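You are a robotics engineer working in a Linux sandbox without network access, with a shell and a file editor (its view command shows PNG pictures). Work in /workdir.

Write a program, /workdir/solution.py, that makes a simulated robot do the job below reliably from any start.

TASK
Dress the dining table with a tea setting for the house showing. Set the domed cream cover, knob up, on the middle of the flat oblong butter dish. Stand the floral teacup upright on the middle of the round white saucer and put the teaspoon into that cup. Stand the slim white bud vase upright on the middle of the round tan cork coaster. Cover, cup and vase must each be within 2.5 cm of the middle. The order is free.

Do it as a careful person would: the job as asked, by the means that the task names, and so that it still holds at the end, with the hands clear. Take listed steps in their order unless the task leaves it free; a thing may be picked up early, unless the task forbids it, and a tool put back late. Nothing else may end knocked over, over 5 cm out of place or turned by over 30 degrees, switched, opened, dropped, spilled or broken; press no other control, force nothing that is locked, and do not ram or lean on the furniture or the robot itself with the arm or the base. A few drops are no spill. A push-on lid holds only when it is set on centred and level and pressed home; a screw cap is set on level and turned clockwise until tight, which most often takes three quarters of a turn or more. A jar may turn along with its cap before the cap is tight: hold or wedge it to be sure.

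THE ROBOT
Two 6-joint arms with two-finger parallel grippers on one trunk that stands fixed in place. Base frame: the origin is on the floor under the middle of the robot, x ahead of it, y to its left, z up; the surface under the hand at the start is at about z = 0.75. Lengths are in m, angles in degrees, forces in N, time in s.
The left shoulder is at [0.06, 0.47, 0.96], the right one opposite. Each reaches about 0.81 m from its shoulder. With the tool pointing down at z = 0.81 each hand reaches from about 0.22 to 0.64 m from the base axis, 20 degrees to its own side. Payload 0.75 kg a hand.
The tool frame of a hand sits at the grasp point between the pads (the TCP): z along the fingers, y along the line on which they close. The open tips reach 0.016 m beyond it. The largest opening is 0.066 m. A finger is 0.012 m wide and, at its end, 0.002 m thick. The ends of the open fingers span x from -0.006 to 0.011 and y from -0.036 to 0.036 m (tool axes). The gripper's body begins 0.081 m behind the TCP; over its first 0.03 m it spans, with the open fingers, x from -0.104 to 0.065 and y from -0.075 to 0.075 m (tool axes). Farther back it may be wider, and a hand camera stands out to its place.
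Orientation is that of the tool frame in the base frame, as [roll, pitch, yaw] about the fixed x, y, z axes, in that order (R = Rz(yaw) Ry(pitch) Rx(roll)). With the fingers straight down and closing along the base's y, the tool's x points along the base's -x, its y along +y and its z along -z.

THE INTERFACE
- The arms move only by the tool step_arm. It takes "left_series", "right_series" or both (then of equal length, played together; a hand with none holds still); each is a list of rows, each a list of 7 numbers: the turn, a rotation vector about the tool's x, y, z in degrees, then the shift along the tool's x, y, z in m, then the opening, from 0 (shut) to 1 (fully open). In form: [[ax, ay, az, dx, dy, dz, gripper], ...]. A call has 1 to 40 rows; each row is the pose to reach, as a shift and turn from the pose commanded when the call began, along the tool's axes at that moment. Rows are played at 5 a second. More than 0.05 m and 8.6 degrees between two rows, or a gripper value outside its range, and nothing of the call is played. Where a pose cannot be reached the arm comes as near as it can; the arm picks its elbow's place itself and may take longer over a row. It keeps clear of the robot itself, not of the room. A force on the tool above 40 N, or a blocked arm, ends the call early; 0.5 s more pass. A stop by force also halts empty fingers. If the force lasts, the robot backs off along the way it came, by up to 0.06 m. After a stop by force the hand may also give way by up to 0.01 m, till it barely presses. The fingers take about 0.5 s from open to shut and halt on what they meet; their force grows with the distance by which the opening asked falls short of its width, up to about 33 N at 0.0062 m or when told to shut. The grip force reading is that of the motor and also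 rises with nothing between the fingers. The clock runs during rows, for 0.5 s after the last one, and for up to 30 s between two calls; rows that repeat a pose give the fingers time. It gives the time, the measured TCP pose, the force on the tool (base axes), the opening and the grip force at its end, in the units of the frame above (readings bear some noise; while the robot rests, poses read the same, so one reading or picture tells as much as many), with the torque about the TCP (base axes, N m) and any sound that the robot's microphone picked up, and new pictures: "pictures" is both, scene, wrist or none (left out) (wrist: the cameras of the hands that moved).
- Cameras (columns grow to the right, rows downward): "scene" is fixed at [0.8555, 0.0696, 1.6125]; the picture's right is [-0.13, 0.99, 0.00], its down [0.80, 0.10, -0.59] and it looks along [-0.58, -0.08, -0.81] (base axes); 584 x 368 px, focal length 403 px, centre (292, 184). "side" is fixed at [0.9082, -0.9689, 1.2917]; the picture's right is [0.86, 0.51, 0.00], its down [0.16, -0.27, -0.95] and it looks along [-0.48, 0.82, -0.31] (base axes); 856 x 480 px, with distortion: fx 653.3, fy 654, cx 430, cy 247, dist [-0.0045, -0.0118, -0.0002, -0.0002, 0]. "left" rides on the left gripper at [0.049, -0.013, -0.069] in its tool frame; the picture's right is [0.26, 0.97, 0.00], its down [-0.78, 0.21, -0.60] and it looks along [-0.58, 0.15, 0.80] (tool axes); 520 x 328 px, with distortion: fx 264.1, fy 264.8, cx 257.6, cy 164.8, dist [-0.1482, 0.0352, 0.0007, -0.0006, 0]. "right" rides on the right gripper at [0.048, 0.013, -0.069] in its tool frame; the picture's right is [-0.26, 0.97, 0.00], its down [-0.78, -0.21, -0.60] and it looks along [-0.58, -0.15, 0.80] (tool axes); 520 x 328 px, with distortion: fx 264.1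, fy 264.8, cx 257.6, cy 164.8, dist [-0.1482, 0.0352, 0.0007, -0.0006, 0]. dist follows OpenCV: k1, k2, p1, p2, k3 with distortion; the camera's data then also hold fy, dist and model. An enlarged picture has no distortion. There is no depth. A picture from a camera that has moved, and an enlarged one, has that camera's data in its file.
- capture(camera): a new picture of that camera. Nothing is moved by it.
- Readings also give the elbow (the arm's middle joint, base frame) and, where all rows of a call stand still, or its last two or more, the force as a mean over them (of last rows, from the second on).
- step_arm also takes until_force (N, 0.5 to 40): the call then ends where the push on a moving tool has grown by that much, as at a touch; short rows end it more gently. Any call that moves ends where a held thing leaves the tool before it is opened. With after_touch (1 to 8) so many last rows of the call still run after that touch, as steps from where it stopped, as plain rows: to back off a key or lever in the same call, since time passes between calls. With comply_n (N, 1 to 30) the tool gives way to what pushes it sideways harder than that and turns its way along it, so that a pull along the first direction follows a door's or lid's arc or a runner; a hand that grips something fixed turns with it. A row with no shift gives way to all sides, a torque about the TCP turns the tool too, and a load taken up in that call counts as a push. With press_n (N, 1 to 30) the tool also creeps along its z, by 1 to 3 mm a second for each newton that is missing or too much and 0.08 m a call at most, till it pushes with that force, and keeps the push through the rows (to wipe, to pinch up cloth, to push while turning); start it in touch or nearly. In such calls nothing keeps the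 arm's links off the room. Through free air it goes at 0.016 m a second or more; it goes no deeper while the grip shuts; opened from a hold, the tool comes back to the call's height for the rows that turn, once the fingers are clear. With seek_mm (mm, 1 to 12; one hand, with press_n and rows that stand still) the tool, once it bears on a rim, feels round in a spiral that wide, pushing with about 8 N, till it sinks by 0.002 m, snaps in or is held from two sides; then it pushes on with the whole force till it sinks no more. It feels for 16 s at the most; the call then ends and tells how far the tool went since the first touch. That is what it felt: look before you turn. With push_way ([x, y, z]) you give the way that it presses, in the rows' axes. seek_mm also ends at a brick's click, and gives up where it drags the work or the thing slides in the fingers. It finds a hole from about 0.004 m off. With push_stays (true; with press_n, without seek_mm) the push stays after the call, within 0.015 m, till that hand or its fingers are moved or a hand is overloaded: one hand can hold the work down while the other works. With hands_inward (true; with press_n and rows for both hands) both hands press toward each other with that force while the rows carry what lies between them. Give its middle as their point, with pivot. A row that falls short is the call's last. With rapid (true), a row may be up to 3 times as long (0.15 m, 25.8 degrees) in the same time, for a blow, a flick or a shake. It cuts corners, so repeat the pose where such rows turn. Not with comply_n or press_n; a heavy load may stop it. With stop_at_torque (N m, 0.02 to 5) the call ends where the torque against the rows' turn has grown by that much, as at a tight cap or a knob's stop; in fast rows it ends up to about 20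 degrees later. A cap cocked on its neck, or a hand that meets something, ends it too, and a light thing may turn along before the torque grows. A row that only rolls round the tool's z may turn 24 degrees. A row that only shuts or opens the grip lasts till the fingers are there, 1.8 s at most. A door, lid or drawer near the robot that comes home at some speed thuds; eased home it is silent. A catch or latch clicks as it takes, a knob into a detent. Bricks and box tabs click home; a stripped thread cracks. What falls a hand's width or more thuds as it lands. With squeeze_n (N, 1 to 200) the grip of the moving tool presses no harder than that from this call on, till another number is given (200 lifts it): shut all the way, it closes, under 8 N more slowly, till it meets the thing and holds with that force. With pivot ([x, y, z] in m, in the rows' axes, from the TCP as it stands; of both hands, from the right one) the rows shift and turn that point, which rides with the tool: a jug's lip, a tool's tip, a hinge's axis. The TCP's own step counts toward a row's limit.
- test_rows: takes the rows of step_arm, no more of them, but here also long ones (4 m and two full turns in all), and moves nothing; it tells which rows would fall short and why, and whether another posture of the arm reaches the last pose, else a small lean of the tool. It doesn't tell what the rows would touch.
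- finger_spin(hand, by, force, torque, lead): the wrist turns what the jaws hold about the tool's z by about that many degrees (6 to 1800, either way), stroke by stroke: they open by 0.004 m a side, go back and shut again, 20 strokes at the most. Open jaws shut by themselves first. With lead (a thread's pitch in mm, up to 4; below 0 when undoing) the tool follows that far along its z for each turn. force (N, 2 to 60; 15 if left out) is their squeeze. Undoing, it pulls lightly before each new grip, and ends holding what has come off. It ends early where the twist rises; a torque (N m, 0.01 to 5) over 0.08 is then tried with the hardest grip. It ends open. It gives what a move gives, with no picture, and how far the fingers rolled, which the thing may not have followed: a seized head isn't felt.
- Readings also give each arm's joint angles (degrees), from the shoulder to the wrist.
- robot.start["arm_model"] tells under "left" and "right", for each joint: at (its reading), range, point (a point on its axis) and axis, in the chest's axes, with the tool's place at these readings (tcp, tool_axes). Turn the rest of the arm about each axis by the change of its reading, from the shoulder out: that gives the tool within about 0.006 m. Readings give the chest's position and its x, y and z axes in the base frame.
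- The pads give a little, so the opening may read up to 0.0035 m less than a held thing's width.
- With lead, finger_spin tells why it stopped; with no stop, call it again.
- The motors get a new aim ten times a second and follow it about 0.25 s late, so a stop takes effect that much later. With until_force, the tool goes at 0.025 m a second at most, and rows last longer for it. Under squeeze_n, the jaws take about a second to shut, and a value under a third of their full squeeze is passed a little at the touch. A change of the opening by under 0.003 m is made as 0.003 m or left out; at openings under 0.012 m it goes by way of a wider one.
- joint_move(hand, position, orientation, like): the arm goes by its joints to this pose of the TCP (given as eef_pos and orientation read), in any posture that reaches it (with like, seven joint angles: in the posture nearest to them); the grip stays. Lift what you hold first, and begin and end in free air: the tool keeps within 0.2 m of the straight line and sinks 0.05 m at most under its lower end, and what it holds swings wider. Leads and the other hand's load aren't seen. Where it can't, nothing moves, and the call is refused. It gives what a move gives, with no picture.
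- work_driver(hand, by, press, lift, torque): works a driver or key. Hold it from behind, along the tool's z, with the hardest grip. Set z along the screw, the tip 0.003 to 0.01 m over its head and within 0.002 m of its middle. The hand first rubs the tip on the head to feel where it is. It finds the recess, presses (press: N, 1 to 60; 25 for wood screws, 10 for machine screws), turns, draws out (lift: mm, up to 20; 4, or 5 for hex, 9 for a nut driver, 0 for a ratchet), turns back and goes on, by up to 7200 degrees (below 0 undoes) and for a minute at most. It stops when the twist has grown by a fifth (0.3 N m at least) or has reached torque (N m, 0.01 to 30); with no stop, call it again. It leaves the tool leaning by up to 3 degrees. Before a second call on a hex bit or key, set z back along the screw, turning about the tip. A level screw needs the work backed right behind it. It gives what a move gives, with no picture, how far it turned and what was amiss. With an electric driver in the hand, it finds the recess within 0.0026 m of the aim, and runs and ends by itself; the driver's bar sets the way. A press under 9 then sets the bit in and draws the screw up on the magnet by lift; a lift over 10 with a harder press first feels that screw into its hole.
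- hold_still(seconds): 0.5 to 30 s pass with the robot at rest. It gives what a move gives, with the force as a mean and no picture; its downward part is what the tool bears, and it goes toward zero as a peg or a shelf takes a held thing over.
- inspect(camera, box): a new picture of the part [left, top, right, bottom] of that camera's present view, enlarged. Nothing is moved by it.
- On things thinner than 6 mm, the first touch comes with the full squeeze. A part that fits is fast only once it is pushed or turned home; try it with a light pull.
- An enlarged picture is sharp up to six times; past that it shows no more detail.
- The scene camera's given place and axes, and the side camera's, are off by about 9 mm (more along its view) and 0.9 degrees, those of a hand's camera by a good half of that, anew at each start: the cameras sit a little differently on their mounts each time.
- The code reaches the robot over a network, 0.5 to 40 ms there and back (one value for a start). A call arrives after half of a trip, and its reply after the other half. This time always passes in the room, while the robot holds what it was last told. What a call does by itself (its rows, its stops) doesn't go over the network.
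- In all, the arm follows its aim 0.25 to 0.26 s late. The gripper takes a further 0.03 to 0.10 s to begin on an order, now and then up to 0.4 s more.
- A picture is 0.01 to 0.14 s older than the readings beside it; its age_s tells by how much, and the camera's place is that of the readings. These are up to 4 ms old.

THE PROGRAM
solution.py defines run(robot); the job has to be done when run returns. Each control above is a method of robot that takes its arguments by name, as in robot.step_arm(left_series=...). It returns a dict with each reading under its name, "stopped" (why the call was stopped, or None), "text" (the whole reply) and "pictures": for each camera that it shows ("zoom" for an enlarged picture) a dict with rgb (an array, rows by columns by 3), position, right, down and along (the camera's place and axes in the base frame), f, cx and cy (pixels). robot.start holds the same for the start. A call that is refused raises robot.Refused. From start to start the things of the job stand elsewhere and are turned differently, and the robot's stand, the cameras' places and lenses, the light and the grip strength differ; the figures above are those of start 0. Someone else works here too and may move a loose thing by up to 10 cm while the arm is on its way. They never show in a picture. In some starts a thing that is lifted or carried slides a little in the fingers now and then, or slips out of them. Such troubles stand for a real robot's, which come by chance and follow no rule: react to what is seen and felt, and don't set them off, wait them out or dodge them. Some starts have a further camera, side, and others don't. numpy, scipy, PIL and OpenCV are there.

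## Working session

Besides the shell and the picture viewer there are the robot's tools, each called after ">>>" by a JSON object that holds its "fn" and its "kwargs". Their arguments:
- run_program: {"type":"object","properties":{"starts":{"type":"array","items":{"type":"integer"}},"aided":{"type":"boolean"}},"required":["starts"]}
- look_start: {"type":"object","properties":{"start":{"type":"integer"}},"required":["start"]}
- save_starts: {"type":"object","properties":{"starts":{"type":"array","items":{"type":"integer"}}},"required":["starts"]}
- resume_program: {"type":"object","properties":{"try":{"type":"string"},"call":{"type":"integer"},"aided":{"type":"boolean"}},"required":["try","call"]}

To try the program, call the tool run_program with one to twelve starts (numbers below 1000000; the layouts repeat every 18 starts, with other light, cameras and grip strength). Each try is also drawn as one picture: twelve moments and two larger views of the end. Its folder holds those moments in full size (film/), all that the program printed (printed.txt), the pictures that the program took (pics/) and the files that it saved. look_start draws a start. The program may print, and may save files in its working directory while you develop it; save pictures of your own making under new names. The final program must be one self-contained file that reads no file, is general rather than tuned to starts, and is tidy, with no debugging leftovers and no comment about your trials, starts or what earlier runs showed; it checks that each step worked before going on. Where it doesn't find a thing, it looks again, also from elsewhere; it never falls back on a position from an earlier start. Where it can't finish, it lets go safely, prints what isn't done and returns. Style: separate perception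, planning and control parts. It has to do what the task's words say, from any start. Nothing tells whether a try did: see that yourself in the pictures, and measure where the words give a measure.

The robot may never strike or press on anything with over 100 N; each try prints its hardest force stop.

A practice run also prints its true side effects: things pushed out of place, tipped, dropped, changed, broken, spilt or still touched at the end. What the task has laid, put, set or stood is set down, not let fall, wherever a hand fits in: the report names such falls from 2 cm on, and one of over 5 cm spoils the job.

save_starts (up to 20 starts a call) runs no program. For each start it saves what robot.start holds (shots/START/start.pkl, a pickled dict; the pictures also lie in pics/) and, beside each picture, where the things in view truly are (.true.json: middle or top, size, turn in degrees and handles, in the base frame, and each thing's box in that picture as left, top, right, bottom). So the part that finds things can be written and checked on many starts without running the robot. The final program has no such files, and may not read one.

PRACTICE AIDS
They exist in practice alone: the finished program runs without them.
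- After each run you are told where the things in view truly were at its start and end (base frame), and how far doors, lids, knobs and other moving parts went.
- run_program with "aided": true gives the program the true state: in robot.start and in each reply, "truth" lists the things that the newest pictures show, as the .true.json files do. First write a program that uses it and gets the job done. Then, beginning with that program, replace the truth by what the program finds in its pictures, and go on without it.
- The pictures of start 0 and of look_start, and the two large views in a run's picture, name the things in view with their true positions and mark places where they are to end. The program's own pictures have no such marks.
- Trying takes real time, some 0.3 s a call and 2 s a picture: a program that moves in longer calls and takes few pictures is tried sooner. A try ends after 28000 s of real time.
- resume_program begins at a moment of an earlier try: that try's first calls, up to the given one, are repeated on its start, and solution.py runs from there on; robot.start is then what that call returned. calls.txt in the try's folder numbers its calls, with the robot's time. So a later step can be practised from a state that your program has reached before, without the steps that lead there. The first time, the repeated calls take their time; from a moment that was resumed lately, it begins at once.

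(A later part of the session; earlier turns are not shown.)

```bash
cd /workdir && cat src/30_kinematics.py src/35_planning.py
```

```text
# ======================================================================================
# Kinematics
# ======================================================================================

TOOL_IN_LINK = np.array([[0, 0, 1], [0, 1, 0], [-1, 0, 0]], float)
JOINT_LOW = np.radians([-150, 9, 8, -165, 12, -168])
JOINT_HIGH = np.radians([150, 150, 150, 165, 120, 168])


def about(axis, angles):
    """Rotation matrices about one axis (0, 1 or 2) for an array of angles in radians."""
    first, second = (axis + 1) % 3, (axis + 2) % 3
    matrices = np.zeros(np.shape(angles) + (3, 3))
    matrices[..., axis, axis] = 1
    matrices[..., first, first] = matrices[..., second, second] = np.cos(angles)
    matrices[..., second, first], matrices[..., first, second] = np.sin(angles), -np.sin(angles)
    return matrices


class Arm:
    """Joints, in radians: heading, elevation, elbow bend, forearm roll, wrist pitch, tool roll."""

    def __init__(self, start, side):
        model = start["arm_model"][side]
        shoulder, elbow, wrist = (np.array(model["point"][joint]) for joint in (1, 3, 5))
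        self.shoulder = np.array(start["chest position"]) + shoulder @ np.array(start["chest axes"])
        self.upper, self.fore, self.hand = length([elbow - shoulder, wrist - elbow, model["tcp"] - wrist])

    def links(self, joints):
        """The poses of upper arm, forearm and tool."""
        heading, elevation, bend, roll, pitch, twist = joints
        upper = frame(self.shoulder, about(2, heading) @ about(1, -elevation))
        fore = upper @ frame((self.upper, 0, 0), about(1, bend))
        wrist = fore @ frame((self.fore, 0, 0), about(0, roll) @ about(1, pitch) @ about(0, twist))
        return upper, fore, wrist @ frame((self.hand, 0, 0), TOOL_IN_LINK)

    def tool(self, joints):
        return self.links(joints)[2]

    def wrist_offset(self, tools):
        return tools[..., :3, 3] - self.hand * tools[..., :3, 2] - self.shoulder

    def spare_reach(self, tools):
        return self.upper + self.fore - length(self.wrist_offset(tools))

    def joints(self, tools):
        """The joints, elbow up, for one tool pose or an array of them."""
        x, y, z = np.moveaxis(self.wrist_offset(tools), -1, 0)
        cosine = (x * x + y * y + z * z - self.upper ** 2 - self.fore ** 2) / (2 * self.upper * self.fore)
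        heading, bend = np.arctan2(y, x), np.arccos(np.clip(cosine, -1, 1))
        elevation = np.arctan2(z, np.hypot(x, y)) + np.arctan2(self.fore * np.sin(bend),
                                                               self.upper + self.fore * np.cos(bend))
        wrist = about(1, elevation - bend) @ about(2, -heading) @ tools[..., :3, :3] @ TOOL_IN_LINK.T
        return np.stack([heading, elevation, bend, np.arctan2(wrist[..., 1, 0], -wrist[..., 2, 0]),
                         np.arccos(np.clip(wrist[..., 0, 0], -1, 1)),
                         np.arctan2(wrist[..., 0, 1], wrist[..., 0, 2])], -1)
# ======================================================================================
# Planning
# ======================================================================================

OPENINGS = {"cover": 0.052, "vase": 0.066, "cup": 0.036, "spoon": 0.032}    # of the fingers on the way in and out
# Things are carried low, so that one that slips comes to no harm, yet so that it would drop clear of the fingers.
CARRY_HEIGHTS = {"cover": 0.025, "vase": 0.04, "cup": 0.03, "spoon": 0.02}  # of the lowest point over the table
RISES = (0, 0.012, 0.025, 0.045, 0.075, 0.11, 0.15)                         # by which they may pass over others
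OVER_CUP = 0.095
HOVER_Z = TABLE_Z + 0.185              # a hand whose lowest point is here passes over everything
MARGINS = (0.025, 0.012)               # kept from other things; the first that gives a plan is taken
EFFORTS = ((12, False), (7, False), (7, True), (3, True))     # settings of the planner, tried in this order
TOLERANCE = 0.018                      # from the middle: what the task allows, less the error of the measurement
NEAR = 0.055                           # the length of the last, straight part of the way to a grasp


def tool_at(point, depth, azimuth, tilt, roll=0):
    """A tool that leans from the vertical and has the point between its pads, at the depth along its z."""
    rotation = turn("yxz", (180 - tilt, roll, azimuth))
    return frame(point - rotation @ (PAD_X, 0, depth), rotation)


def rim_grasp(bearing, side, tilt):
    """One finger in the cup and one outside, leaning so that the inner one lies along the wall."""
    return tool_at(turn("z", bearing) @ (0.0412, 0, 0.046), 0.014, bearing + 90 * side, tilt, 10 * side)


def stem_grasps(point, tilts, rolls):
    """The fingertips on either side of a point of the spoon's stem and a little below it, whichever face is up."""
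    grasps = []
    for rest, azimuth, tilt, roll in itertools.product(RESTS["spoon"], (0, 180), tilts, rolls):
        x, y, z = carry(rest, point)
        tips = (x, y, max(z - 0.007, 0.005 * np.sin(np.radians(abs(tilt)))))
        grasps.append(inverse(rest) @ tool_at(tips, TIP_Z, azimuth, tilt, roll))
    return grasps


def axis_grasps(height, tilts):
    return [tool_at((0, 0, height), 0.005, azimuth, tilt) for azimuth in range(0, 360, 15) for tilt in tilts]


# Tool poses in the frame of each thing. The awkward ones are for things that have fallen or lie far out.
GRASPS = {
    "cover": axis_grasps(0.067, (0, 15, 30, 40, 50)),
    "vase": axis_grasps(0.126, (0, 15, 30, 45, 60)),
    "cup": [rim_grasp(bearing, side, tilt)
            for bearing in range(60, 301, 15) for side in (1, -1) for tilt in (-15, 0, 15, 30)],
    "spoon": stem_grasps((-0.030, 0, 0.004), range(-30, 41, 10), [0]),
}
AWKWARD_GRASPS = {
    "cover": axis_grasps(0.067, [57]),
    "vase": axis_grasps(0.065, (-135, -115, -90, -65, 50, 65, 90, 115, 135)),
    "cup": [rim_grasp(bearing, side, 42) for bearing in range(60, 301, 15) for side in (1, -1)],
    "spoon": stem_grasps((-0.030, 0, 0.004), range(-45, 46, 15), (-25, -13, 0, 13, 25)) +
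             stem_grasps((-0.052, 0, 0.001), (-25, 0, 25), (-15, 0, 15)) +
             stem_grasps((0.005, 0, 0.010), (-25, 0, 25), (-15, 0, 15)),
}


def seats(name, poses):
    """The poses in which a thing is where the task wants it; a handle counts a little toward its middle."""
    base = poses[BASES[name]]
    if name == "spoon":
        return np.array([base @ spoon_in_cup(azimuth, roll) for azimuth in range(0, 360, 15) for roll in (0, 180)])
    yaws = yaw_of(base) + np.arange(0, 360, SHAPES[name].period if name == "cover" else 15)
    return np.array([standing(*base[:2, 3], yaw, TABLE_Z + FLOORS[BASES[name]]) @ frame(-0.25 * SHAPES[name].middle)
                     for yaw in yaws])


def is_stopover(name, goal):
    """Seats lie higher than the bare table."""
    return lowest(name, goal) < TABLE_Z + 0.003


def backed_off(tool, distance):
    """The tool drawn back, halfway between its own axis and straight up."""
    way = UP - tool[:3, 2]
    return shifted(tool, distance * way / length(way))


def within_reach(hand, tool):
    """The pose, drawn toward the shoulder at its height if it is too far for the arm."""
    for _ in range(12):
        if hand.joints_for(tool)[0][2] > np.radians(32) and hand.arm.spare_reach(tool) > 0:
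            break
        inward = -hand.arm.wrist_offset(tool) * (1, 1, 0)
        tool = shifted(tool, 0.008 * inward / length(inward))
    return tool


def bottom(bodies):
    return min(carry(pose, solid.corners)[:, 2].min() for solid, pose in bodies)


def room_below(tool, opening, poses):
    """How far the fingers are over the table, or over a flat thing."""
    points = np.vstack([carry(tool @ finger, FINGER_TIP.skin) for finger in finger_poses(opening)])
    return (points[:, 2] - floor_under(points, poses)).min()


def hover_over(hand, tool):
    """A pose over everything, from which the hand's camera has the grasp in view."""
    near = backed_off(tool, NEAR)
    rise = max(0.0, HOVER_Z - bottom(gripper(near, FULL_OPENING)))
    way = -tool[:3, 2] * (1, 1, 0) + max(-tool[2, 2], 0.7) * UP
    return within_reach(hand, shifted(near, rise * way / way[2]))


def raised(hand, tool, name, grip, height):
    return within_reach(hand, shifted(tool, (TABLE_Z + height - lowest(name, tool @ grip)) * UP))


def least_height(name, pose, poses):
    """The height at which a thing is carried here if nothing is in its way; a spoon comes out of the cup."""
    over_cup = name == "spoon" and "cup" in poses and length((carry(pose, SPOON_BOWL) - poses["cup"][:3, 3])[:2]) < 0.04
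    return OVER_CUP if over_cup else CARRY_HEIGHTS[name]


def strain(hand, tools, reserve):
    """How awkward the tool poses are; infinite where the arm has less than the reserve, in degrees, left.

    A nearly straight elbow counts most: there the joints' friction reads as a force that stops the arm.
    """
    joints, within = hand.joints_for(tools)
    _, elevation, bend, roll, pitch, twist = np.moveaxis(np.degrees(joints), -1, 0)
    tilt = np.degrees(np.arccos(np.clip(-tools[..., 2, 2], -1, 1)))
    cost = (tilt / 35) ** 2 + (np.maximum(50 - bend, 0) / 13) ** 2 + (np.maximum(35 - pitch, 0) / 12) ** 2
    cost += (roll / 100) ** 2 + (twist / 150) ** 4
    spare = (joints > JOINT_LOW + np.radians(reserve) * np.array([1, 0.4, 2, 1, 1, 1])).all(-1)
    return np.where(within & spare & (joints < JOINT_HIGH - np.radians(reserve)).all(-1), cost, np.inf)


class Room:
    """The things that a hand and its load must keep clear of."""

    def __init__(self, poses, without=()):
        self.points = np.vstack([np.zeros((0, 3))] + [carry(pose, SHAPES[name].skin)
                                                      for name, pose in poses.items() if name not in without])

    def clears(self, bodies, margin):
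        return all(solid.gap(carry(inverse(pose), self.points), margin) >= margin for solid, pose in bodies)


class Planner:
    """Plans among the things as they rest now, or as they would if some were moved.

    reserve: the degrees that the joints keep from their limits.
    awkward: whether the awkward grasps may be used.
    """

    def __init__(self, scene, reserve=2, awkward=True, moved=None):
        self.scene, self.reserve, self.awkward = scene, reserve, awkward
        self.poses = {**scene.poses, **(moved or {})}

    def room_around(self, name):
        return Room(self.poses, [name, *riders(name, self.poses)])

    def hand_fits(self, hand, name, pose, grasp, margin):
        """Whether the open hand can come to and go from a grasp of the thing at this pose."""
        others = Room({**self.poses, **placed(name, pose, riders(name, self.poses))}, [name, *FLOORS])
        itself, tool = Room({name: pose}), pose @ grasp
        near = backed_off(tool, NEAR)
        tools = [tool, backed_off(tool, NEAR / 2), near] + line(near, hover_over(hand, tool))[1::2]
        joints, within = hand.joints_for(tools)
        if not within.all() or abs(np.diff(joints, axis=0)).max() > 0.6:
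            return False
        if room_below(tool, OPENINGS[name] + 0.006, self.poses) < -0.004:
            return False
        for step, at in zip(tools, joints):
            body = [(solid, step) for solid in HAND_BODY + [HAND_CAMERA]] + [(ARM_LINK, hand.arm.links(at)[1])]
            if not (bottom(body) > TABLE_Z + 0.025 and others.clears(body, margin) and itself.clears(body, 0.007)
                    and others.clears(fingers(step, OPENINGS[name]), 0.3 * margin)):
                return False
        return True

    def free_height(self, hand, name, grip, tool, room, margin):
        """The least height at which the hand can hold the thing over this place."""
        for height in least_height(name, tool @ grip, self.poses) + np.array(RISES):
            there = raised(hand, tool, name, grip, height)
            if room.clears(bodies_of(name, there @ grip) + gripper(there, 0.03), margin):
                return height
        return np.inf

    def carry_paths(self, hand, name, grip, start, end, margin):
        """Paths of the tool that carry a thing from start to just over end, rising only where they must."""
        def reachable(tools):
            joints, within = hand.joints_for(tools)
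            return within.all() and abs(np.diff(joints, axis=0)).max() < 0.6

        room = self.room_around(name)
        sideways = np.cross(UP, end[:3, 3] - start[:3, 3]) / max(apart(start, end), 1e-6)
        for bow, turns in itertools.product((0, 0.05, -0.05, 0.1, -0.1), (0, 1, -1)):
            course = [start] + line(start, end, turns)
            steps = np.arange(len(course))
            course = [shifted(tool, bow * sideways * np.sin(np.pi * step / steps[-1]))
                      for step, tool in zip(steps, course)]
            if not reachable([raised(hand, tool, name, grip, 0.06) for tool in course]):
                continue
            needs = np.array([self.free_height(hand, name, grip, tool, room,
                                               min(margin, 0.004 + 0.15 * min(apart(tool, start), apart(tool, end))))
                              for tool in course])
            needs[-1] = max(needs[-1], lowest(name, end @ grip) - TABLE_Z + 0.025)
            if np.isfinite(needs).all():
                heights = (needs - 0.015 * np.maximum(abs(steps[:, None] - steps) - 1, 0)).max(1)
                path = [raised(hand, tool, name, grip, height) for tool, height in zip(course, heights)]
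                path = line(start, path[0]) + path[1:]
                if reachable(path):
                    yield path

    def risk(self, name, poses):
        """What a slip may do on the way through the poses: more from high up, onto a dish or near the table's edge."""
        total = 0.0
        for pose in poses:
            corners = carry(pose, SHAPES[name].corners)
            total += corners[:, 2].min() - TABLE_Z + 2 * (floor_under(corners, self.poses).max() - TABLE_Z)
            total += max(0.0, 0.05 - inset(carry(pose, SHAPES[name].weight), self.scene.table_points))
        return total

    def safest_path(self, hand, goal):
        """The path with the least risk that takes the held thing to just over the goal, else one over everything."""
        name, grip, end = hand.held, hand.grip, goal @ inverse(hand.grip)
        for margin in MARGINS:
            paths = list(self.carry_paths(hand, name, grip, hand.pose, end, margin))
            if paths:
                return min(paths, key=lambda path: self.risk(name, path @ grip))
        first, last = (raised(hand, tool, name, grip, HOVER_Z - TABLE_Z) for tool in (hand.pose, end))
        return line(hand.pose, first) + line(first, last)

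    def transfer(self, name, start, goals, grasps):
        """The easiest way to take a thing from start to one of the goals: hand, grasp and goal.

        grasps maps each hand to the grasps that it may use. start is None for a thing that is held.
        """
        options, tall = [], Room(self.poses, [name, *riders(name, self.poses), *FLOORS, BASES[name]])
        goals = goals[[tall.clears(bodies_of(name, goal), 0.003) for goal in goals]]
        for hand, choice in grasps.items():
            costs = strain(hand, goals[:, None] @ choice, self.reserve)
            if start is not None:
                costs = costs + strain(hand, start @ choice, self.reserve)
            facing = (hand.pose if start is None else start @ choice)[..., :3, 1]
            costs = costs + 0.2 * (1 - np.sum((goals[:, None] @ choice)[..., :3, 1] * facing, -1))
            options += [(costs[goal, grasp], hand, grasp, goal) for goal, grasp in np.argwhere(np.isfinite(costs))]
        options.sort(key=lambda option: option[0])
        for margin, worse_by in zip(MARGINS, (2, 10 if self.awkward else 4)):
            takes, paths_tried = {}, 0
            for _, hand, index, goal in [option for option in options if option[0] < options[0][0] + worse_by]:
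                grasp, goal = grasps[hand][index], goals[goal]
                if (hand, index) not in takes:
                    takes[hand, index] = start is None or self.hand_fits(hand, name, start, grasp, margin)
                if takes[hand, index] and self.hand_fits(hand, name, goal, grasp, margin):
                    tool = hand.pose if start is None else start @ grasp
                    if any(self.carry_paths(hand, name, inverse(grasp), tool, goal @ grasp, margin)):
                        return hand, grasp, goal
                    paths_tried += 1
                    if paths_tried > 5:
                        break
        return None

    def all_grasps(self, name):
        grasps = np.array(GRASPS[name] + AWKWARD_GRASPS[name] * self.awkward)
        return {hand: grasps for hand in self.scene.hands.values()}

    def possible_grasps(self, name):
        """The grasps with which each hand can take the thing where it rests."""
        pose = self.poses[name]
        return {hand: np.reshape([grasp for grasp in choice[np.isfinite(strain(hand, pose @ choice, self.reserve))]
                                  if self.hand_fits(hand, name, pose, grasp, MARGINS[-1])], (-1, 4, 4))
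                for hand, choice in self.all_grasps(name).items()}

    def has_room(self, name, place, margin):
        """Whether the thing, with all that is under and over it, is clear of the others."""
        return (inset(self.room_around(name).points, carry(place, SHAPES[name].corners)) < -margin).all()

    def places(self, name, pose):
        """Poses all over the table: the right way up and, if the thing is not, also as it lies."""
        spots = grid(np.arange(0.2, 0.8, 0.025), np.arange(-0.5, 0.5, 0.025))
        spots = spots[inset(spots, self.scene.table_points) > 0.6 * SHAPES[name].radius]
        turns = [(yaw, RESTS[name][0]) for yaw in range(0, SHAPES[name].period or 1, 30)]
        turns += [(yaw, rest) for yaw in range(0, 360, 30) for rest in RESTS[name][1:] if tilt_of(pose) > 45]
        return np.reshape([standing(x, y, yaw) @ rest for x, y in spots for yaw, rest in turns], (-1, 4, 4))

    def stopovers(self, name, start, grasps, places):
        """Those of the places that are free and from which a hand can take the thing to its seat, the best first."""
        def costs(hand, choice, at_other_end):
            useful = np.isfinite(at_other_end)
            both = strain(hand, places[:, None] @ choice[useful], self.reserve) + at_other_end[useful]
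            return both.min(1, initial=np.inf)

        goals, any_grasp = seats(name, self.poses), self.all_grasps(name)
        there = [costs(hand, choice, np.zeros(1) if start is None else strain(hand, start @ choice, self.reserve))
                 for hand, choice in grasps.items()]
        onward = [costs(hand, choice, strain(hand, goals[:, None] @ choice, self.reserve).min(0))
                  for hand, choice in any_grasp.items()]
        total = np.min(there, 0) + np.min(onward, 0)
        order = [index for index in np.argsort(total) if np.isfinite(total[index])]
        for margin in MARGINS:
            free = (places[index] for index in order if self.has_room(name, places[index], margin))
            for place in itertools.islice(free, 0, 30, 3):
                if self.transfer(name, place, goals, any_grasp):
                    yield place

    def to_stopover(self, name, start, grasps, places):
        legs = (self.transfer(name, start, place[None], grasps)
                for place in self.stopovers(name, start, grasps, places))
        return next(filter(None, legs), None)

    def plan(self, name):
        """A transfer of a resting thing to its seat, or else to a stopover."""
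        start = self.poses[name]
        return (self.transfer(name, start, seats(name, self.poses), self.all_grasps(name)) or
                self.to_stopover(name, start, self.possible_grasps(name), self.places(name, start)))

    def goal_of_held(self, hand, intended):
        """Where the held thing is to go: to the stopover that was intended, if it was one and is still free."""
        name, grasps = hand.held, {hand: inverse(hand.grip)[None]}
        stopover = is_stopover(name, intended) and self.has_room(name, intended, 0.005)
        leg = self.transfer(name, None, intended[None], grasps) if stopover else None
        if not leg and BASES[name] in self.poses:
            leg = (self.transfer(name, None, seats(name, self.poses), grasps) or
                   self.to_stopover(name, None, grasps, self.places(name, hand.pose @ hand.grip)))
        return leg[2] if leg else None

    def aside(self, name, spot, distance):
        """A transfer that takes a thing at least this far from a spot."""
        places = self.places(name, self.poses[name])
        places = places[length(places[:, :2, 3] - spot[:2, 3]) > distance]
        return self.to_stopover(name, self.poses[name], self.possible_grasps(name), places)


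def is_done(name, poses):
    if name not in poses or BASES[name] not in poses:
        return False
    pose, base = poses[name], poses[BASES[name]]
    if name == "spoon":
        return in_cup(pose, poses)
    askew = name == "cover" and abs(wrapped(yaw_of(pose) - yaw_of(base), 180)) > 15
    off = max(apart(pose, base), apart(pose @ frame(SHAPES[name].middle), base))
    return off < TOLERANCE and tilt_of(pose) < 8 and not askew


class Agenda:
    """Chooses the next step: a thing with the hand, grasp and goal for it."""

    def __init__(self, scene):
        self.scene, self.order = scene, list(BASES)
        self.tries, self.rooms_made = dict.fromkeys(BASES, 0), dict.fromkeys(BASES, 0)

    def open_steps(self):
        """The things that are not in place; those that were often tried come last."""
        names = [name for name in self.order if not is_done(name, self.scene.poses)]
        return sorted(names, key=lambda name: self.tries[name] // 3)

    def advance(self):
        """A step that brings a thing to its place, or nearer to it."""
        for name, effort in itertools.product(self.open_steps(), EFFORTS):
            plan = {name, BASES[name]} <= set(self.scene.poses) and Planner(self.scene, *effort).plan(name)
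            if plan:
                self.tries[name] += 1
                return name, *plan
        return None

    def make_room(self):
        """A step that takes away what blocks a thing, or may hide one that was dropped. That thing then goes first."""
        poses, dropped = self.scene.poses, self.scene.dropped
        for name in self.open_steps():
            spot = poses.get(name, dropped.get(name))
            if spot is None or self.rooms_made[name] >= (2 if name in poses else 1):
                continue
            near = [other for other in BASES if other in poses and BASES[other] in poses and other != name
                    and not SHAPES[other].flat and apart(poses[other], spot) < SHAPES[other].radius + 0.1]
            near.sort(key=lambda other: apart(poses[other], spot))
            for other, effort, distance in itertools.product(near, EFFORTS[::3], (0.2, 0.14)):
                plan = Planner(self.scene, *effort).aside(other, spot, distance)
                if plan and (name not in poses or BASES[name] not in poses or
                             Planner(self.scene, *EFFORTS[-1], moved={other: plan[2]}).plan(name)):
                    self.order.sort(key=lambda first: first != name)
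                    self.tries[name], self.rooms_made[name] = 0, self.rooms_made[name] + 1
                    return other, *plan
        return None
```

```bash
cd /workdir && cat src/40_control.py src/50_task.py dev/x_debug.py dev/x_drop.py dev/replay.py dev/ed.py dev/build.py; ls runs
```

```text
# ======================================================================================
# Control
# ======================================================================================

FRICTION = np.radians([0.12, 0.85, 0.35, 0.15, 0.3, 0.15])   # the lead that keeps each joint moving
ROW_SHIFT, ROW_TURN = 0.028, np.radians(6.0)                 # the most that a row moves at full pace
SQUEEZE = 30
HELD_WIDTHS = {"cover": (0.008, 0.030), "vase": (0.018, 0.061), "cup": (0.0012, 0.009), "spoon": (0.0012, 0.013)}


class Setback(Exception):
    """A step did not go as planned."""


class Hand:
    """One arm with its gripper and camera.

    Its true pose is that of the joint readings plus errors: six joint offsets and a twist for the rest.
    A Kalman filter learns them from the pictures.
    """

    def __init__(self, robot, side):
        self.robot, self.side, self.arm = robot, side, Arm(robot.start, side)
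        self.errors = np.zeros(12)
        self.covariance = np.diag(np.r_[np.radians([2, 2, 3, 3, 3, 4]), spread((0.008, 0.008, 0.004), 0.5)] ** 2)
        self.sag, self.friction = np.zeros(6), FRICTION.copy()
        self.opening, self.held, self.grip = FULL_OPENING, None, None
        self._read(robot.start)
        self.command = self.arm.tool(self.joints)
        picture = robot.start["pictures"].get(side) or robot.capture(camera=side)["pictures"][side]
        self.mount = true_mount(picture, inverse(self.command) @ camera_pose(picture), self.width)

    def _read(self, reply):
        reading = frame(reply[self.side + "_eef_pos"], turn("xyz", reply[self.side + "_orientation"]))
        self.joints, self.width = self.arm.joints(reading), reply[self.side + "_gripper_width"]

    # ---- where it truly is

    def pose_at(self, joints):
        return nudged(self.arm.tool(joints + self.errors[:6]), self.errors[6:])

    @property
    def pose(self):
        return self.pose_at(self.joints)

    def joints_for(self, poses):
        """The joint readings at which the tool truly is at these poses, and whether it can get there."""
        tools = np.array(poses)
        tools[..., :3, 3] -= self.errors[6:9]
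        tools[..., :3, :3] = cv2.Rodrigues(-self.errors[9:])[0] @ tools[..., :3, :3]
        joints = self.arm.joints(tools) - self.errors[:6]
        within = (joints > JOINT_LOW).all(-1) & (joints < JOINT_HIGH).all(-1)
        return joints, within & (self.arm.spare_reach(tools) > 0.001)

    def bodies(self):
        upper, fore, _ = self.arm.links(self.joints + self.errors[:6])
        return gripper(self.pose, self.width) + [(ARM_LINK, upper), (ARM_LINK, fore)]

    def _sensitivity(self):
        columns = [difference(self.pose_at(self.joints + step), self.pose) / 1e-4 for step in 1e-4 * np.eye(6)]
        return np.c_[np.transpose(columns), np.eye(6)]

    def belief(self):
        sensitivity = self._sensitivity()
        return Belief(self.pose, sensitivity @ self.covariance @ sensitivity.T)

    def learn(self, belief):
        """Take over what a fit has made of this hand's belief."""
        gain = self.covariance @ self._sensitivity().T @ belief.weight
        self.errors += gain @ difference(belief.pose, belief.prior)
        self.errors[6:] += difference(belief.pose, self.pose)
        self.covariance -= gain @ (np.linalg.inv(belief.weight) - belief.covariance) @ gain.T
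        self.forget(0.1)

    def forget(self, amount):
        """The errors change with posture and load; an amount of 1 stands for a long move."""
        self.covariance[6:, 6:] += amount * np.diag(spread(0.003, 0.8) ** 2)

    # ---- moves

    def _play(self, aims, **options):
        """Command the joint values, one row each."""
        for first in range(0, len(aims), 40):
            tools = [self.arm.tool(aim) for aim in aims[first:first + 40]]
            steps = [inverse(self.command) @ tool for tool in tools]
            rows = [[*Rotation.from_matrix(step[:3, :3]).as_rotvec(degrees=True), *step[:3, 3],
                     self.opening / FULL_OPENING] for step in steps]
            try:
                reply = self.robot.step_arm(**{self.side + "_series": np.array(rows).tolist()}, **options)
            except self.robot.Refused as refusal:
                raise Setback(f"the {self.side} arm refused a move: {refusal}") from refusal
            self._read(reply)
            self.command = self.arm.tool(self.joints + self.sag) if reply["stopped"] else tools[-1]
            if reply["stopped"]:
                raise Setback(f"the {self.side} arm stopped: {reply['stopped']}")

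    def _follow(self, path, pace, touching=False):
        """Ease along a path of joint readings, leading each joint by its friction, and learn how it lags."""
        path = np.vstack([self.joints, path])
        tools = [self.arm.tool(joints) for joints in path]
        steps = np.array([difference(after, before) for before, after in zip(tools, tools[1:])])
        effort = np.cumsum(np.r_[0, np.maximum(length(steps[:, :3]) / ROW_SHIFT, length(steps[:, 3:]) / ROW_TURN)])
        time = np.linspace(0, 1, int(1.3 * effort[-1] / pace) + 3)
        eased = effort[-1] * (time - 0.3 * np.sin(2 * np.pi * time) / (2 * np.pi))
        course = np.transpose([np.interp(eased, effort, values) for values in path.T])
        aims, way = [], np.zeros(6)
        for before, after in zip(course, course[1:]):
            way = np.clip(way + np.clip((after - before) / np.radians(0.15), -1, 1), -1, 1)
            aims.append(after + self.sag + self.friction * way)
        aims += [aims[-1], course[-1] + self.sag]
        self._play(np.maximum(aims, JOINT_LOW - np.radians([5, 0, 5, 5, 5, 5])))
        self.forget(effort[-1] / 15)
        if not touching:
            lag = np.clip(course[-1] - self.joints, -0.03, 0.03)
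            self.sag = np.clip(self.sag + 0.65 * lag, -0.1, 0.1)
            self.friction = np.clip(self.friction + 0.2 * lag * way, 0.5 * FRICTION, 2 * FRICTION)

    def swing(self, pose):
        """Go to the pose by the joints' shortest way."""
        joints = np.clip(self.joints_for(pose)[0], JOINT_LOW, JOINT_HIGH)
        self._follow(np.linspace(self.joints, joints, 20)[1:], 1.0)

    def go(self, poses, pace, touching=False):
        """Go through the poses, as near to each as the joints allow."""
        joints = np.unwrap(np.vstack([self.joints, self.joints_for(poses)[0]]), axis=0)[1:]
        self._follow(np.clip(joints, JOINT_LOW, JOINT_HIGH), pace, touching)

    def reach(self, pose, pace=0.5, tolerance=0.0012):
        """Go straight to the pose, and correct till the hand is there."""
        for _ in range(5):
            miss = difference(pose, self.pose)
            if length(miss[:3]) < tolerance and length(miss[3:]) < 10 * tolerance:
                return
            self.go(line(self.pose, pose), pace)
        if length(difference(pose, self.pose)[:3]) > tolerance + 0.004:
            raise Setback(f"the {self.side} hand does not get where it is sent")

    def open(self, opening):
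        self.opening = opening
        self._play([self.joints + self.sag] * 3)

    def shut(self):
        self.opening = 0.0
        self._play([self.joints + self.sag] * 7, squeeze_n=SQUEEZE)

    def feels(self, name):
        """Whether the shut fingers are as far apart as this thing keeps them."""
        least, most = HELD_WIDTHS[name]
        return least < self.width < most
# ======================================================================================
# The task
# ======================================================================================

STEPS = {"cover": "set the cover on the butter dish", "cup": "stand the cup on the saucer",
         "spoon": "put the spoon into the cup", "vase": "stand the vase on the coaster"}
ROUNDS = 20              # of looking at the table and moving one thing
CARRY_TRIES = 4
# Where the left hand waits and looks from (x, y, z, azimuth); the right one mirrors it.
VIEWPOINTS = [(0.30, 0.46, 1.08, -72), (0.28, 0.20, 1.08, -15), (0.50, 0.30, 1.08, -90), (0.30, 0.40, 1.08, -20)]


def disturbed(before, now):
    """Whether any thing has gone, or is so far from where it was that a plan no longer holds."""
    changes = [difference(now[name], before[name]) for name in before if name in now]
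    return len(changes) < len(before) or any(length(change[:3]) > 0.015 or length(change[3:]) > 0.25
                                             for change in changes)


def withdraw(hand, viewpoint=0):
    """Rise clear of the things with empty fingers, and go to a viewpoint."""
    if hand.opening == 0:
        hand.open(min(hand.width + 0.03, FULL_OPENING))
    if bottom(gripper(hand.pose, hand.width)) < HOVER_Z - 0.02:
        near = within_reach(hand, backed_off(hand.pose, NEAR))
        hand.go(line(hand.pose, near) + line(near, hover_over(hand, hand.pose)), 0.6)
    x, y, z, azimuth = VIEWPOINTS[viewpoint % len(VIEWPOINTS)]
    mirror = 1 if hand.side == "left" else -1
    place = tool_at((x, mirror * y, z), 0, mirror * azimuth, 5)
    if length(difference(place, hand.pose)[:3]) > 0.05 or hand.opening < FULL_OPENING:
        hand.opening = FULL_OPENING
        hand.swing(place)


def pick_up(scene, hand, name, grasp):
    """Close in on a thing, looking at each stage, and grip it."""
    planned = dict(scene.poses)

    def target():
        if not scene.look(hand, name):
            scene.refute(name)
        if disturbed(planned, scene.poses):
            raise Setback(f"the table has changed on the way to the {name}")
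        return scene.poses[name] @ grasp

    hand.opening = OPENINGS[name]
    hand.swing(hover_over(hand, planned[name] @ grasp))
    hand.reach(backed_off(target(), NEAR), 0.6, 0.003)
    flat = SHAPES[name].flat
    hand.reach(shifted(target(), 0.006 * flat * UP), 0.3)
    tool = target()
    hand.reach(shifted(tool, 0.004 * flat * UP), 0.2)
    if flat:   # the fingertips go down to what it lies on
        drop = np.clip(room_below(tool, 0.01, scene.poses), 0, 0.012) + 0.0015
        hand.go(line(hand.pose, shifted(tool, -drop * UP)), 0.1, touching=True)
    hand.shut()
    if not hand.feels(name):
        raise Setback(f"the fingers missed the {name}")
    scene.picked_up(hand, name)
    hand.forget(0.5)


def lift(scene, hand):
    name, pose = hand.held, hand.pose @ hand.grip
    height = least_height(name, pose, scene.poses)
    height += floor_under(carry(pose, SHAPES[name].corners), scene.poses).max() - TABLE_Z
    if lowest(name, pose) < TABLE_Z + height - 0.005:
        hand.go(line(hand.pose, raised(hand, hand.pose, name, hand.grip, height)), 0.3)


def check_hold(scene, hand, point=None):
    if not (hand.feels(hand.held) and scene.look(hand, hand.held, point)):
        raise Setback(f"the {hand.held} is not in the fingers as it was")


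def bring(scene, hand, intended):
    """Carry the held thing till it is just over its seat, or over a stopover; gives that goal."""
    name, planned, planner = hand.held, dict(scene.poses), Planner(scene)
    goal = planner.goal_of_held(hand, intended)
    if goal is None:
        raise Setback(f"there is no way to carry the {name}")

    def checked(goal):
        check_hold(scene, hand, goal[:3, 3])
        if disturbed(planned, scene.poses):
            raise Setback(f"the table has changed on the way with the {name}")
        if is_stopover(name, goal):
            return goal
        return min(seats(name, scene.poses), key=lambda seat: length(difference(seat, goal)))

    hand.go(planner.safest_path(hand, goal), 0.6)
    goal = checked(goal)
    hand.reach(shifted(goal, 0.015 * UP) @ inverse(hand.grip), 0.3, 0.002)
    return checked(goal)


def set_down(scene, hand, goal):
    """Lower the held thing till it rests at the goal, let go and see where it is."""
    name = hand.held
    hand.reach(shifted(goal, 0.004 * UP) @ inverse(hand.grip), 0.2)
    hand.go(line(hand.pose, shifted(goal, -0.002 * UP) @ inverse(hand.grip)), 0.1, touching=True)
    let_go(scene, hand)
    scene.look(hand, name, goal[:3, 3])


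def let_go(scene, hand):
    opening = OPENINGS[hand.held]
    scene.released(hand)
    hand.open(opening)
    hand.forget(0.5)


def put_back(scene, hand):
    """Take the held thing to where it came from, and set it down as it hangs."""
    name = hand.held
    hand.go(Planner(scene).safest_path(hand, scene.last_seen[name]), 0.6)
    corners = carry(hand.pose @ hand.grip, SHAPES[name].corners)
    drop = (corners[:, 2] - floor_under(corners, scene.poses)).min() + 0.002
    hand.go(line(hand.pose, shifted(hand.pose, -drop * UP)), 0.2, touching=True)


def deliver(scene, hand, intended):
    """Set the held thing down at its goal or, failing that, where it came from. The hand ends empty."""
    name = hand.held
    for attempt in range(CARRY_TRIES + 1):
        try:
            if attempt == CARRY_TRIES:
                put_back(scene, hand)
                break
            lift(scene, hand)
            check_hold(scene, hand)
            return set_down(scene, hand, bring(scene, hand, intended))
        except Setback as setback:
            print(setback)
        if not hand.held:
            return
        hand.shut()
        if not hand.feels(name):
            scene.lost(hand)
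            raise Setback(f"the {name} has slipped from the fingers")
    let_go(scene, hand)


def run(robot):
    hands = {side: Hand(robot, side) for side in HANDS}
    scene = Scene(robot, hands)
    agenda, fruitless = Agenda(scene), 0
    for rounds_left in range(ROUNDS, -1, -1):
        try:
            for hand in hands.values():
                withdraw(hand, fruitless)
            scene.survey()
            if not agenda.open_steps() or fruitless == len(VIEWPOINTS) or not rounds_left:
                break
            step = agenda.advance() or (agenda.make_room() if fruitless else None)
            fruitless = 0 if step else fruitless + 1
            if step:
                name, hand, grasp, goal = step
                for other in hands.values():
                    withdraw(other)
                pick_up(scene, hand, name, grasp)
                deliver(scene, hand, goal)
        except Setback as setback:
            print(setback)
    for name, step in STEPS.items():
        print(("done: " if is_done(name, scene.poses) else "NOT done: ") + step)
# ---------------------------------------------------------------- debug wrappers (dev only)
import time as _time, pickle as _pickle, traceback as _tb
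_NAMES={'butter dish lid':'cover','floral teacup':'cup','teaspoon':'spoon','bud vase':'vase','coaster':'coaster','gold-rimmed saucer':'saucer','butter dish':'dish'}
_log=open('log.txt','w'); _S={'n':0,'truth':{},'t':0,'calls':0}
np.set_printoptions(suppress=True,precision=1,linewidth=220)
def _p(*a): print(f"[{_S['calls']} {_S['t']:.0f}s]",*a,file=_log,flush=True)
_print=print
class _Robot:
    def __init__(s,r): s._r=r; s.start=r.start; s.Refused=r.Refused; s._take(r.start)
    def _take(s,rep):
        _S['t']=rep.get('time',_S['t'])
        for o in rep.get('truth') or []:
            if o['name'] in _NAMES and 'centre' in o: 
                k=_NAMES[o['name']]; old=_S['truth'].get(k); _S['truth'][k]=o
                if old and k not in _S.get('busy',()) and length(np.subtract(old['centre'],o['centre']))>0.004: _p('MOVED',k,old['centre'],'->',o['centre'],'yaw',old.get('yaw'),o.get('yaw'),'tilt',o.get('tilt'))
        if rep.get('stopped'): _p('STOPPED',rep['stopped'],'|',rep['text'][:300].replace('\n',' '))
        for l in rep.get('text','').split('\n'):
            if any(w in l.lower() for w in ('sound','heard','thud','short')): _p('TEXT',l[:200])
    def __getattr__(s,k):
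        f=getattr(s._r,k)
        def g(**kw):
            rep=f(**kw); _S['calls']+=1; s._take(rep); return rep
        return g
def _draw(view,poses):
    im=np.ascontiguousarray((255*(np.clip(view.image,0,255)/255)**0.8).astype(np.uint8))
    for name in poses:
        o=seen_outline(view,name,poses,90)
        for p in view.pixels(carry(poses[name],o.points)):
            x,y=np.round(p).astype(int)
            if 0<=x<im.shape[1] and 0<=y<im.shape[0]: im[y:y+2,x:x+2]=(255,0,0)
    return cv2.resize(im,(600,368))
_MID={'cover':(0,0,.0372),'cup':(.0143,0,.033),'vase':(0,0,.075),'spoon':(0,0,.0068),'dish':(0,0,.0075),'saucer':(0,0,.0078),'coaster':(0,0,.003)}
_commit=Scene.commit
def _c(self,views,poses):
    before={s:h.pose for s,h in self.hands.items()}; grips={s:h.grip for s,h in self.hands.items()}
    _commit(self,views,poses); _S['n']+=1; n=_S['n']
    cv2.imwrite(f'look{n:02d}.jpg',np.hstack([_draw(v,poses) for v in views[:3]])[...,::-1])
    _S['busy']=[h.held for h in self.hands.values()]
    _pickle.dump(dict(poses=poses,truth=dict(_S['truth']),views=[dict(camera=v.camera,image=cv2.imencode('.jpg',np.clip(v.image,0,255).astype(np.uint8),[1,97])[1],valid=cv2.imencode('.png',v.valid)[1],focal=v.focal,centre=v.centre,pose=v.pose,tool=v.carrier.pose,width=self.hands[v.camera].width if v.camera in self.hands else None) for v in views]),open(f'look{n:02d}.pkl','wb'))
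    _p(f'LOOK {n}',' '.join(f"{name[:3]}:"+'/'.join(('%d'%(e*100) if s>0.15 else '-') for s,e in [evidence(v,name,poses) for v in views]) for name in poses))
    for v in views:
        if v.camera in self.hands:
            h=self.hands[v.camera]; sc=[1e3,1e3,1e3,57,57,57]
            _p('   ',v.camera,'corr',difference(h.pose,before[v.camera])*sc,f'w {h.width*1e3:.1f}',*(['grip',difference(h.grip,grips[v.camera])[3:]*57,(carry(h.grip,_MID[h.held])-carry(grips[v.camera],_MID[h.held]))*1e3,f'tilt {tilt_of(poses[h.held]):.1f}'] if h.held else []))
    if _S['truth']:
        e={k:(carry(poses[k],_MID[k])-_S['truth'][k]['centre'])*1e3 for k in poses if k in _S['truth']}
        g=np.median(list(e.values()),0)*[1,1,0]
        _p('    err',g,' '.join(f"{k[:3]}{x-g}"+(f"t{_S['truth'][k].get('tilt')}" if _S['truth'][k].get('tilt') else '') for k,x in e.items() if length(x-g)>3 or _S['truth'][k].get('tilt')))
Scene.commit=_c
def _wrap(f,show):
    def g(*a,**k):
        t=_time.process_time()
        try: r=f(*a,**k)
        except Setback as e: _p('SETBACK in',f.__name__,e); raise
        if f.__name__!='check_hold': _p(f.__name__,show(r,*a),f'cpu {_time.process_time()-t:.1f}')
        return r
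    return g
Scene.find=_wrap(Scene.find,lambda r,s,v,n,sp,*a:f'{n} spots {len(sp)} -> {None if r[0] is None else np.round(r[0][:3,3]*1e3)} {r[1]:.2f}')
_show=lambda r,s,n,*a:f'{n if isinstance(n,str) else n.held} '+('none' if not r else f'{r[0].side} goal {np.round(r[2][:3,3]*1e3)} tilt {180-tilt_of(r[2]@r[1]):.0f} q {np.degrees(r[0].joints_for(r[2]@r[1])[0]).round()}')
Planner.plan=_wrap(Planner.plan,_show); Planner.aside=_wrap(Planner.aside,_show)
Planner.safest_path=_wrap(Planner.safest_path,lambda r,s,h,g:'heights '+' '.join('%d'%round((lowest(h.held,T@h.grip)-TABLE_Z)*100) for T in r))
Hand.reach=_wrap(Hand.reach,lambda r,h,T,*a:f'miss {difference(T,h.pose)*[1e3,1e3,1e3,57,57,57]}')
Hand.shut=_wrap(Hand.shut,lambda r,h:f'width {h.width*1e3:.1f} z {h.pose[2,3]*1e3:.1f}')
Hand.open=_wrap(Hand.open,lambda r,h,o:f'width {h.width*1e3:.1f} z {h.pose[2,3]*1e3:.1f}')
for _n in ('pick_up','deliver','set_down','bring','put_back','check_hold'): globals()[_n]=_wrap(globals()[_n],lambda r,*a:'ok')
_run=run
def run(robot):
    try: _run(_Robot(robot))
    except Exception: _p(_tb.format_exc()); raise
    _print('end:',' '.join(f"{k} {apart(frame(_S['truth'][k]['centre'])@frame(rotation=turn('z',_S['truth'][k]['yaw']))@frame(np.negative(_MID[k])),frame(_S['truth'][b]['centre']))*1e3:.0f}" for k,b in BASES.items() if k in _S['truth'] and b in _S['truth']))
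    _print('looks',_S['n'],'cpu',round(_time.process_time()))
# ---------------------------------------------------------------- own drops, to practise recovery (dev only)
_DROPS={'spoon':4,'vase':1,'cup':0,'cover':0}; _D={'left':None}; ROUNDS=26
_picked=Scene.picked_up
def _pu(self,hand,name):
    _picked(self,hand,name)
    if 'rng' not in _D: _D['rng']=np.random.default_rng(int(abs(hand.pose[0,3])*1e7))
    _D['left']=int(_D['rng'].integers(9,24)) if _DROPS[name] else None
Scene.picked_up=_pu
_play0=Hand._play
def _pl(self,aims,**o):
    if not self.held or o or _D['left'] is None: return _play0(self,aims,**o)
    if _D['left']>=len(aims): _D['left']-=len(aims); return _play0(self,aims,**o)
    k=max(1,_D['left']); _D['left']=None; _DROPS[self.held]-=1
    if self.held=='vase':
        _play0(self,aims[:k]); held,self.held=self.held,None; T=self.pose@self.grip; a=_D['rng'].uniform(0,6.3)
        G=nudged(T,[0,0,0,0.5*np.cos(a),0.5*np.sin(a),0]); G=shifted(G,(TABLE_Z+0.004-lowest('vase',G))*UP)
        self.go(line(self.pose,G@inverse(self.grip)),0.5); self.held=held; aims=[self.joints+self.sag]*3; k=1
    aims=list(aims[:k+2]); tools=[self.arm.tool(a) for a in aims]; tools+=[tools[-1]]*2; steps=[inverse(self.command)@t for t in tools]
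    rows=[[*Rotation.from_matrix(s[:3,:3]).as_rotvec(degrees=True),*s[:3,3],(0.0 if i<k else OPENINGS[self.held]/FULL_OPENING)] for i,s in enumerate(steps)]
    reply=self.robot.step_arm(**{self.side+'_series':np.array(rows[-40:]).tolist()}); self._read(reply); self.command=tools[-1]
    _S['busy']=[]; _p('DROPPED',self.held,'from',round(lowest(self.held,self.pose@self.grip)-TABLE_Z,3),(self.pose@self.grip)[:3,3]*1e3)
    raise Setback('own drop of the '+self.held)
Hand._play=_pl
def _sh(self):
    if self.held and _D['left'] is None and self.width>OPENINGS[self.held]-0.004: self.width=0.0; self.opening=OPENINGS[self.held]; return
    _shut0(self)
_shut0=Hand.shut; Hand.shut=_sh
from util import *
import sol,glob,re,os
sol.true_mount=lambda p,m,o:m
np.set_printoptions(suppress=True,precision=1,linewidth=200)
def picture(path):
    d=json.load(open(path[:-3]+'json')); d['rgb']=np.array(Image.open(path).convert('RGB')); return d
def replay(run,look):
    poses,views,truth=load_look(f'{run}/look{look:02d}.pkl')
    calls={int(m[2]):int(m[1]) for m in re.finditer(r'\[(\d+) \d+s\] LOOK (\d+)',open(run+'/log.txt').read())}
    zooms=[View(picture(f),views[0].carrier) for f in sorted(glob.glob(run+'/pics/*_zoom.png')) if calls.get(look-1,-20)+3<int(os.path.basename(f)[:3])<=calls[look]+30]
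    r=type('R',(),{'start':shot(0)}); sc=Scene(r,{}); sc.poses=dict(poses); sc.handled=set(BASES)
    def view(camera,point=None,radius=0.13):
        ok=[z for z in zooms if z.shows(point+0.06*grid((-1,1),(-1,1),[0])).all() and z.focal*radius<1.5*184*1.1]
        v=max(ok,key=lambda z:z.focal) if ok else views[0]; v.camera='scene'; return v
    sc.view=view
    off=np.median([poses[k][:2,3]-truth[k]['centre'][:2] for k in FLOORS if k in poses],0)
    return sc,views,truth,off
def spoon_truth(t,off,poses):
    return settled('spoon',standing(*(t['centre'][:2]+off),t['yaw'])@RESTS['spoon'][t['tilt']>90],poses)
def sub(f,a,b,count=1):
    f='/workdir/'+f; s=open(f).read(); assert a in s,(f,a); open(f,'w').write(s.replace(a,b,count))
import glob,sys
parts=[open(f).read().strip('\n') for f in sorted(glob.glob('/workdir/src/*.py'))]
text='\n\n\n'.join(parts)+'\n'
open('/workdir/dev/sol.py','w').write(text)
if len(sys.argv)>1:
    for extra in sys.argv[1:]: text+='\n\n'+open(f'/workdir/dev/{extra}.py').read()
open('/workdir/solution.py','w').write(text)
002_start0
003_start0
003_start18
003_start36
004_start11
004_start12
004_start3
004_start4
004_start9
005_start1
005_start11
005_start13
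005_start14
005_start5
005_start6
006_start0
007_start0
008_start1
008_start2
008_start3
008_start4
008_start5
008_start6
009_start10
009_start11
009_start12
009_start7
009_start8
009_start9
010_start7
011_start13
011_start14
011_start15
011_start16
011_start17
011_start25
011_start27
011_start28
012_start0
012_start1
012_start2
012_start4
013_start10
013_start11
013_start3
013_start5
```

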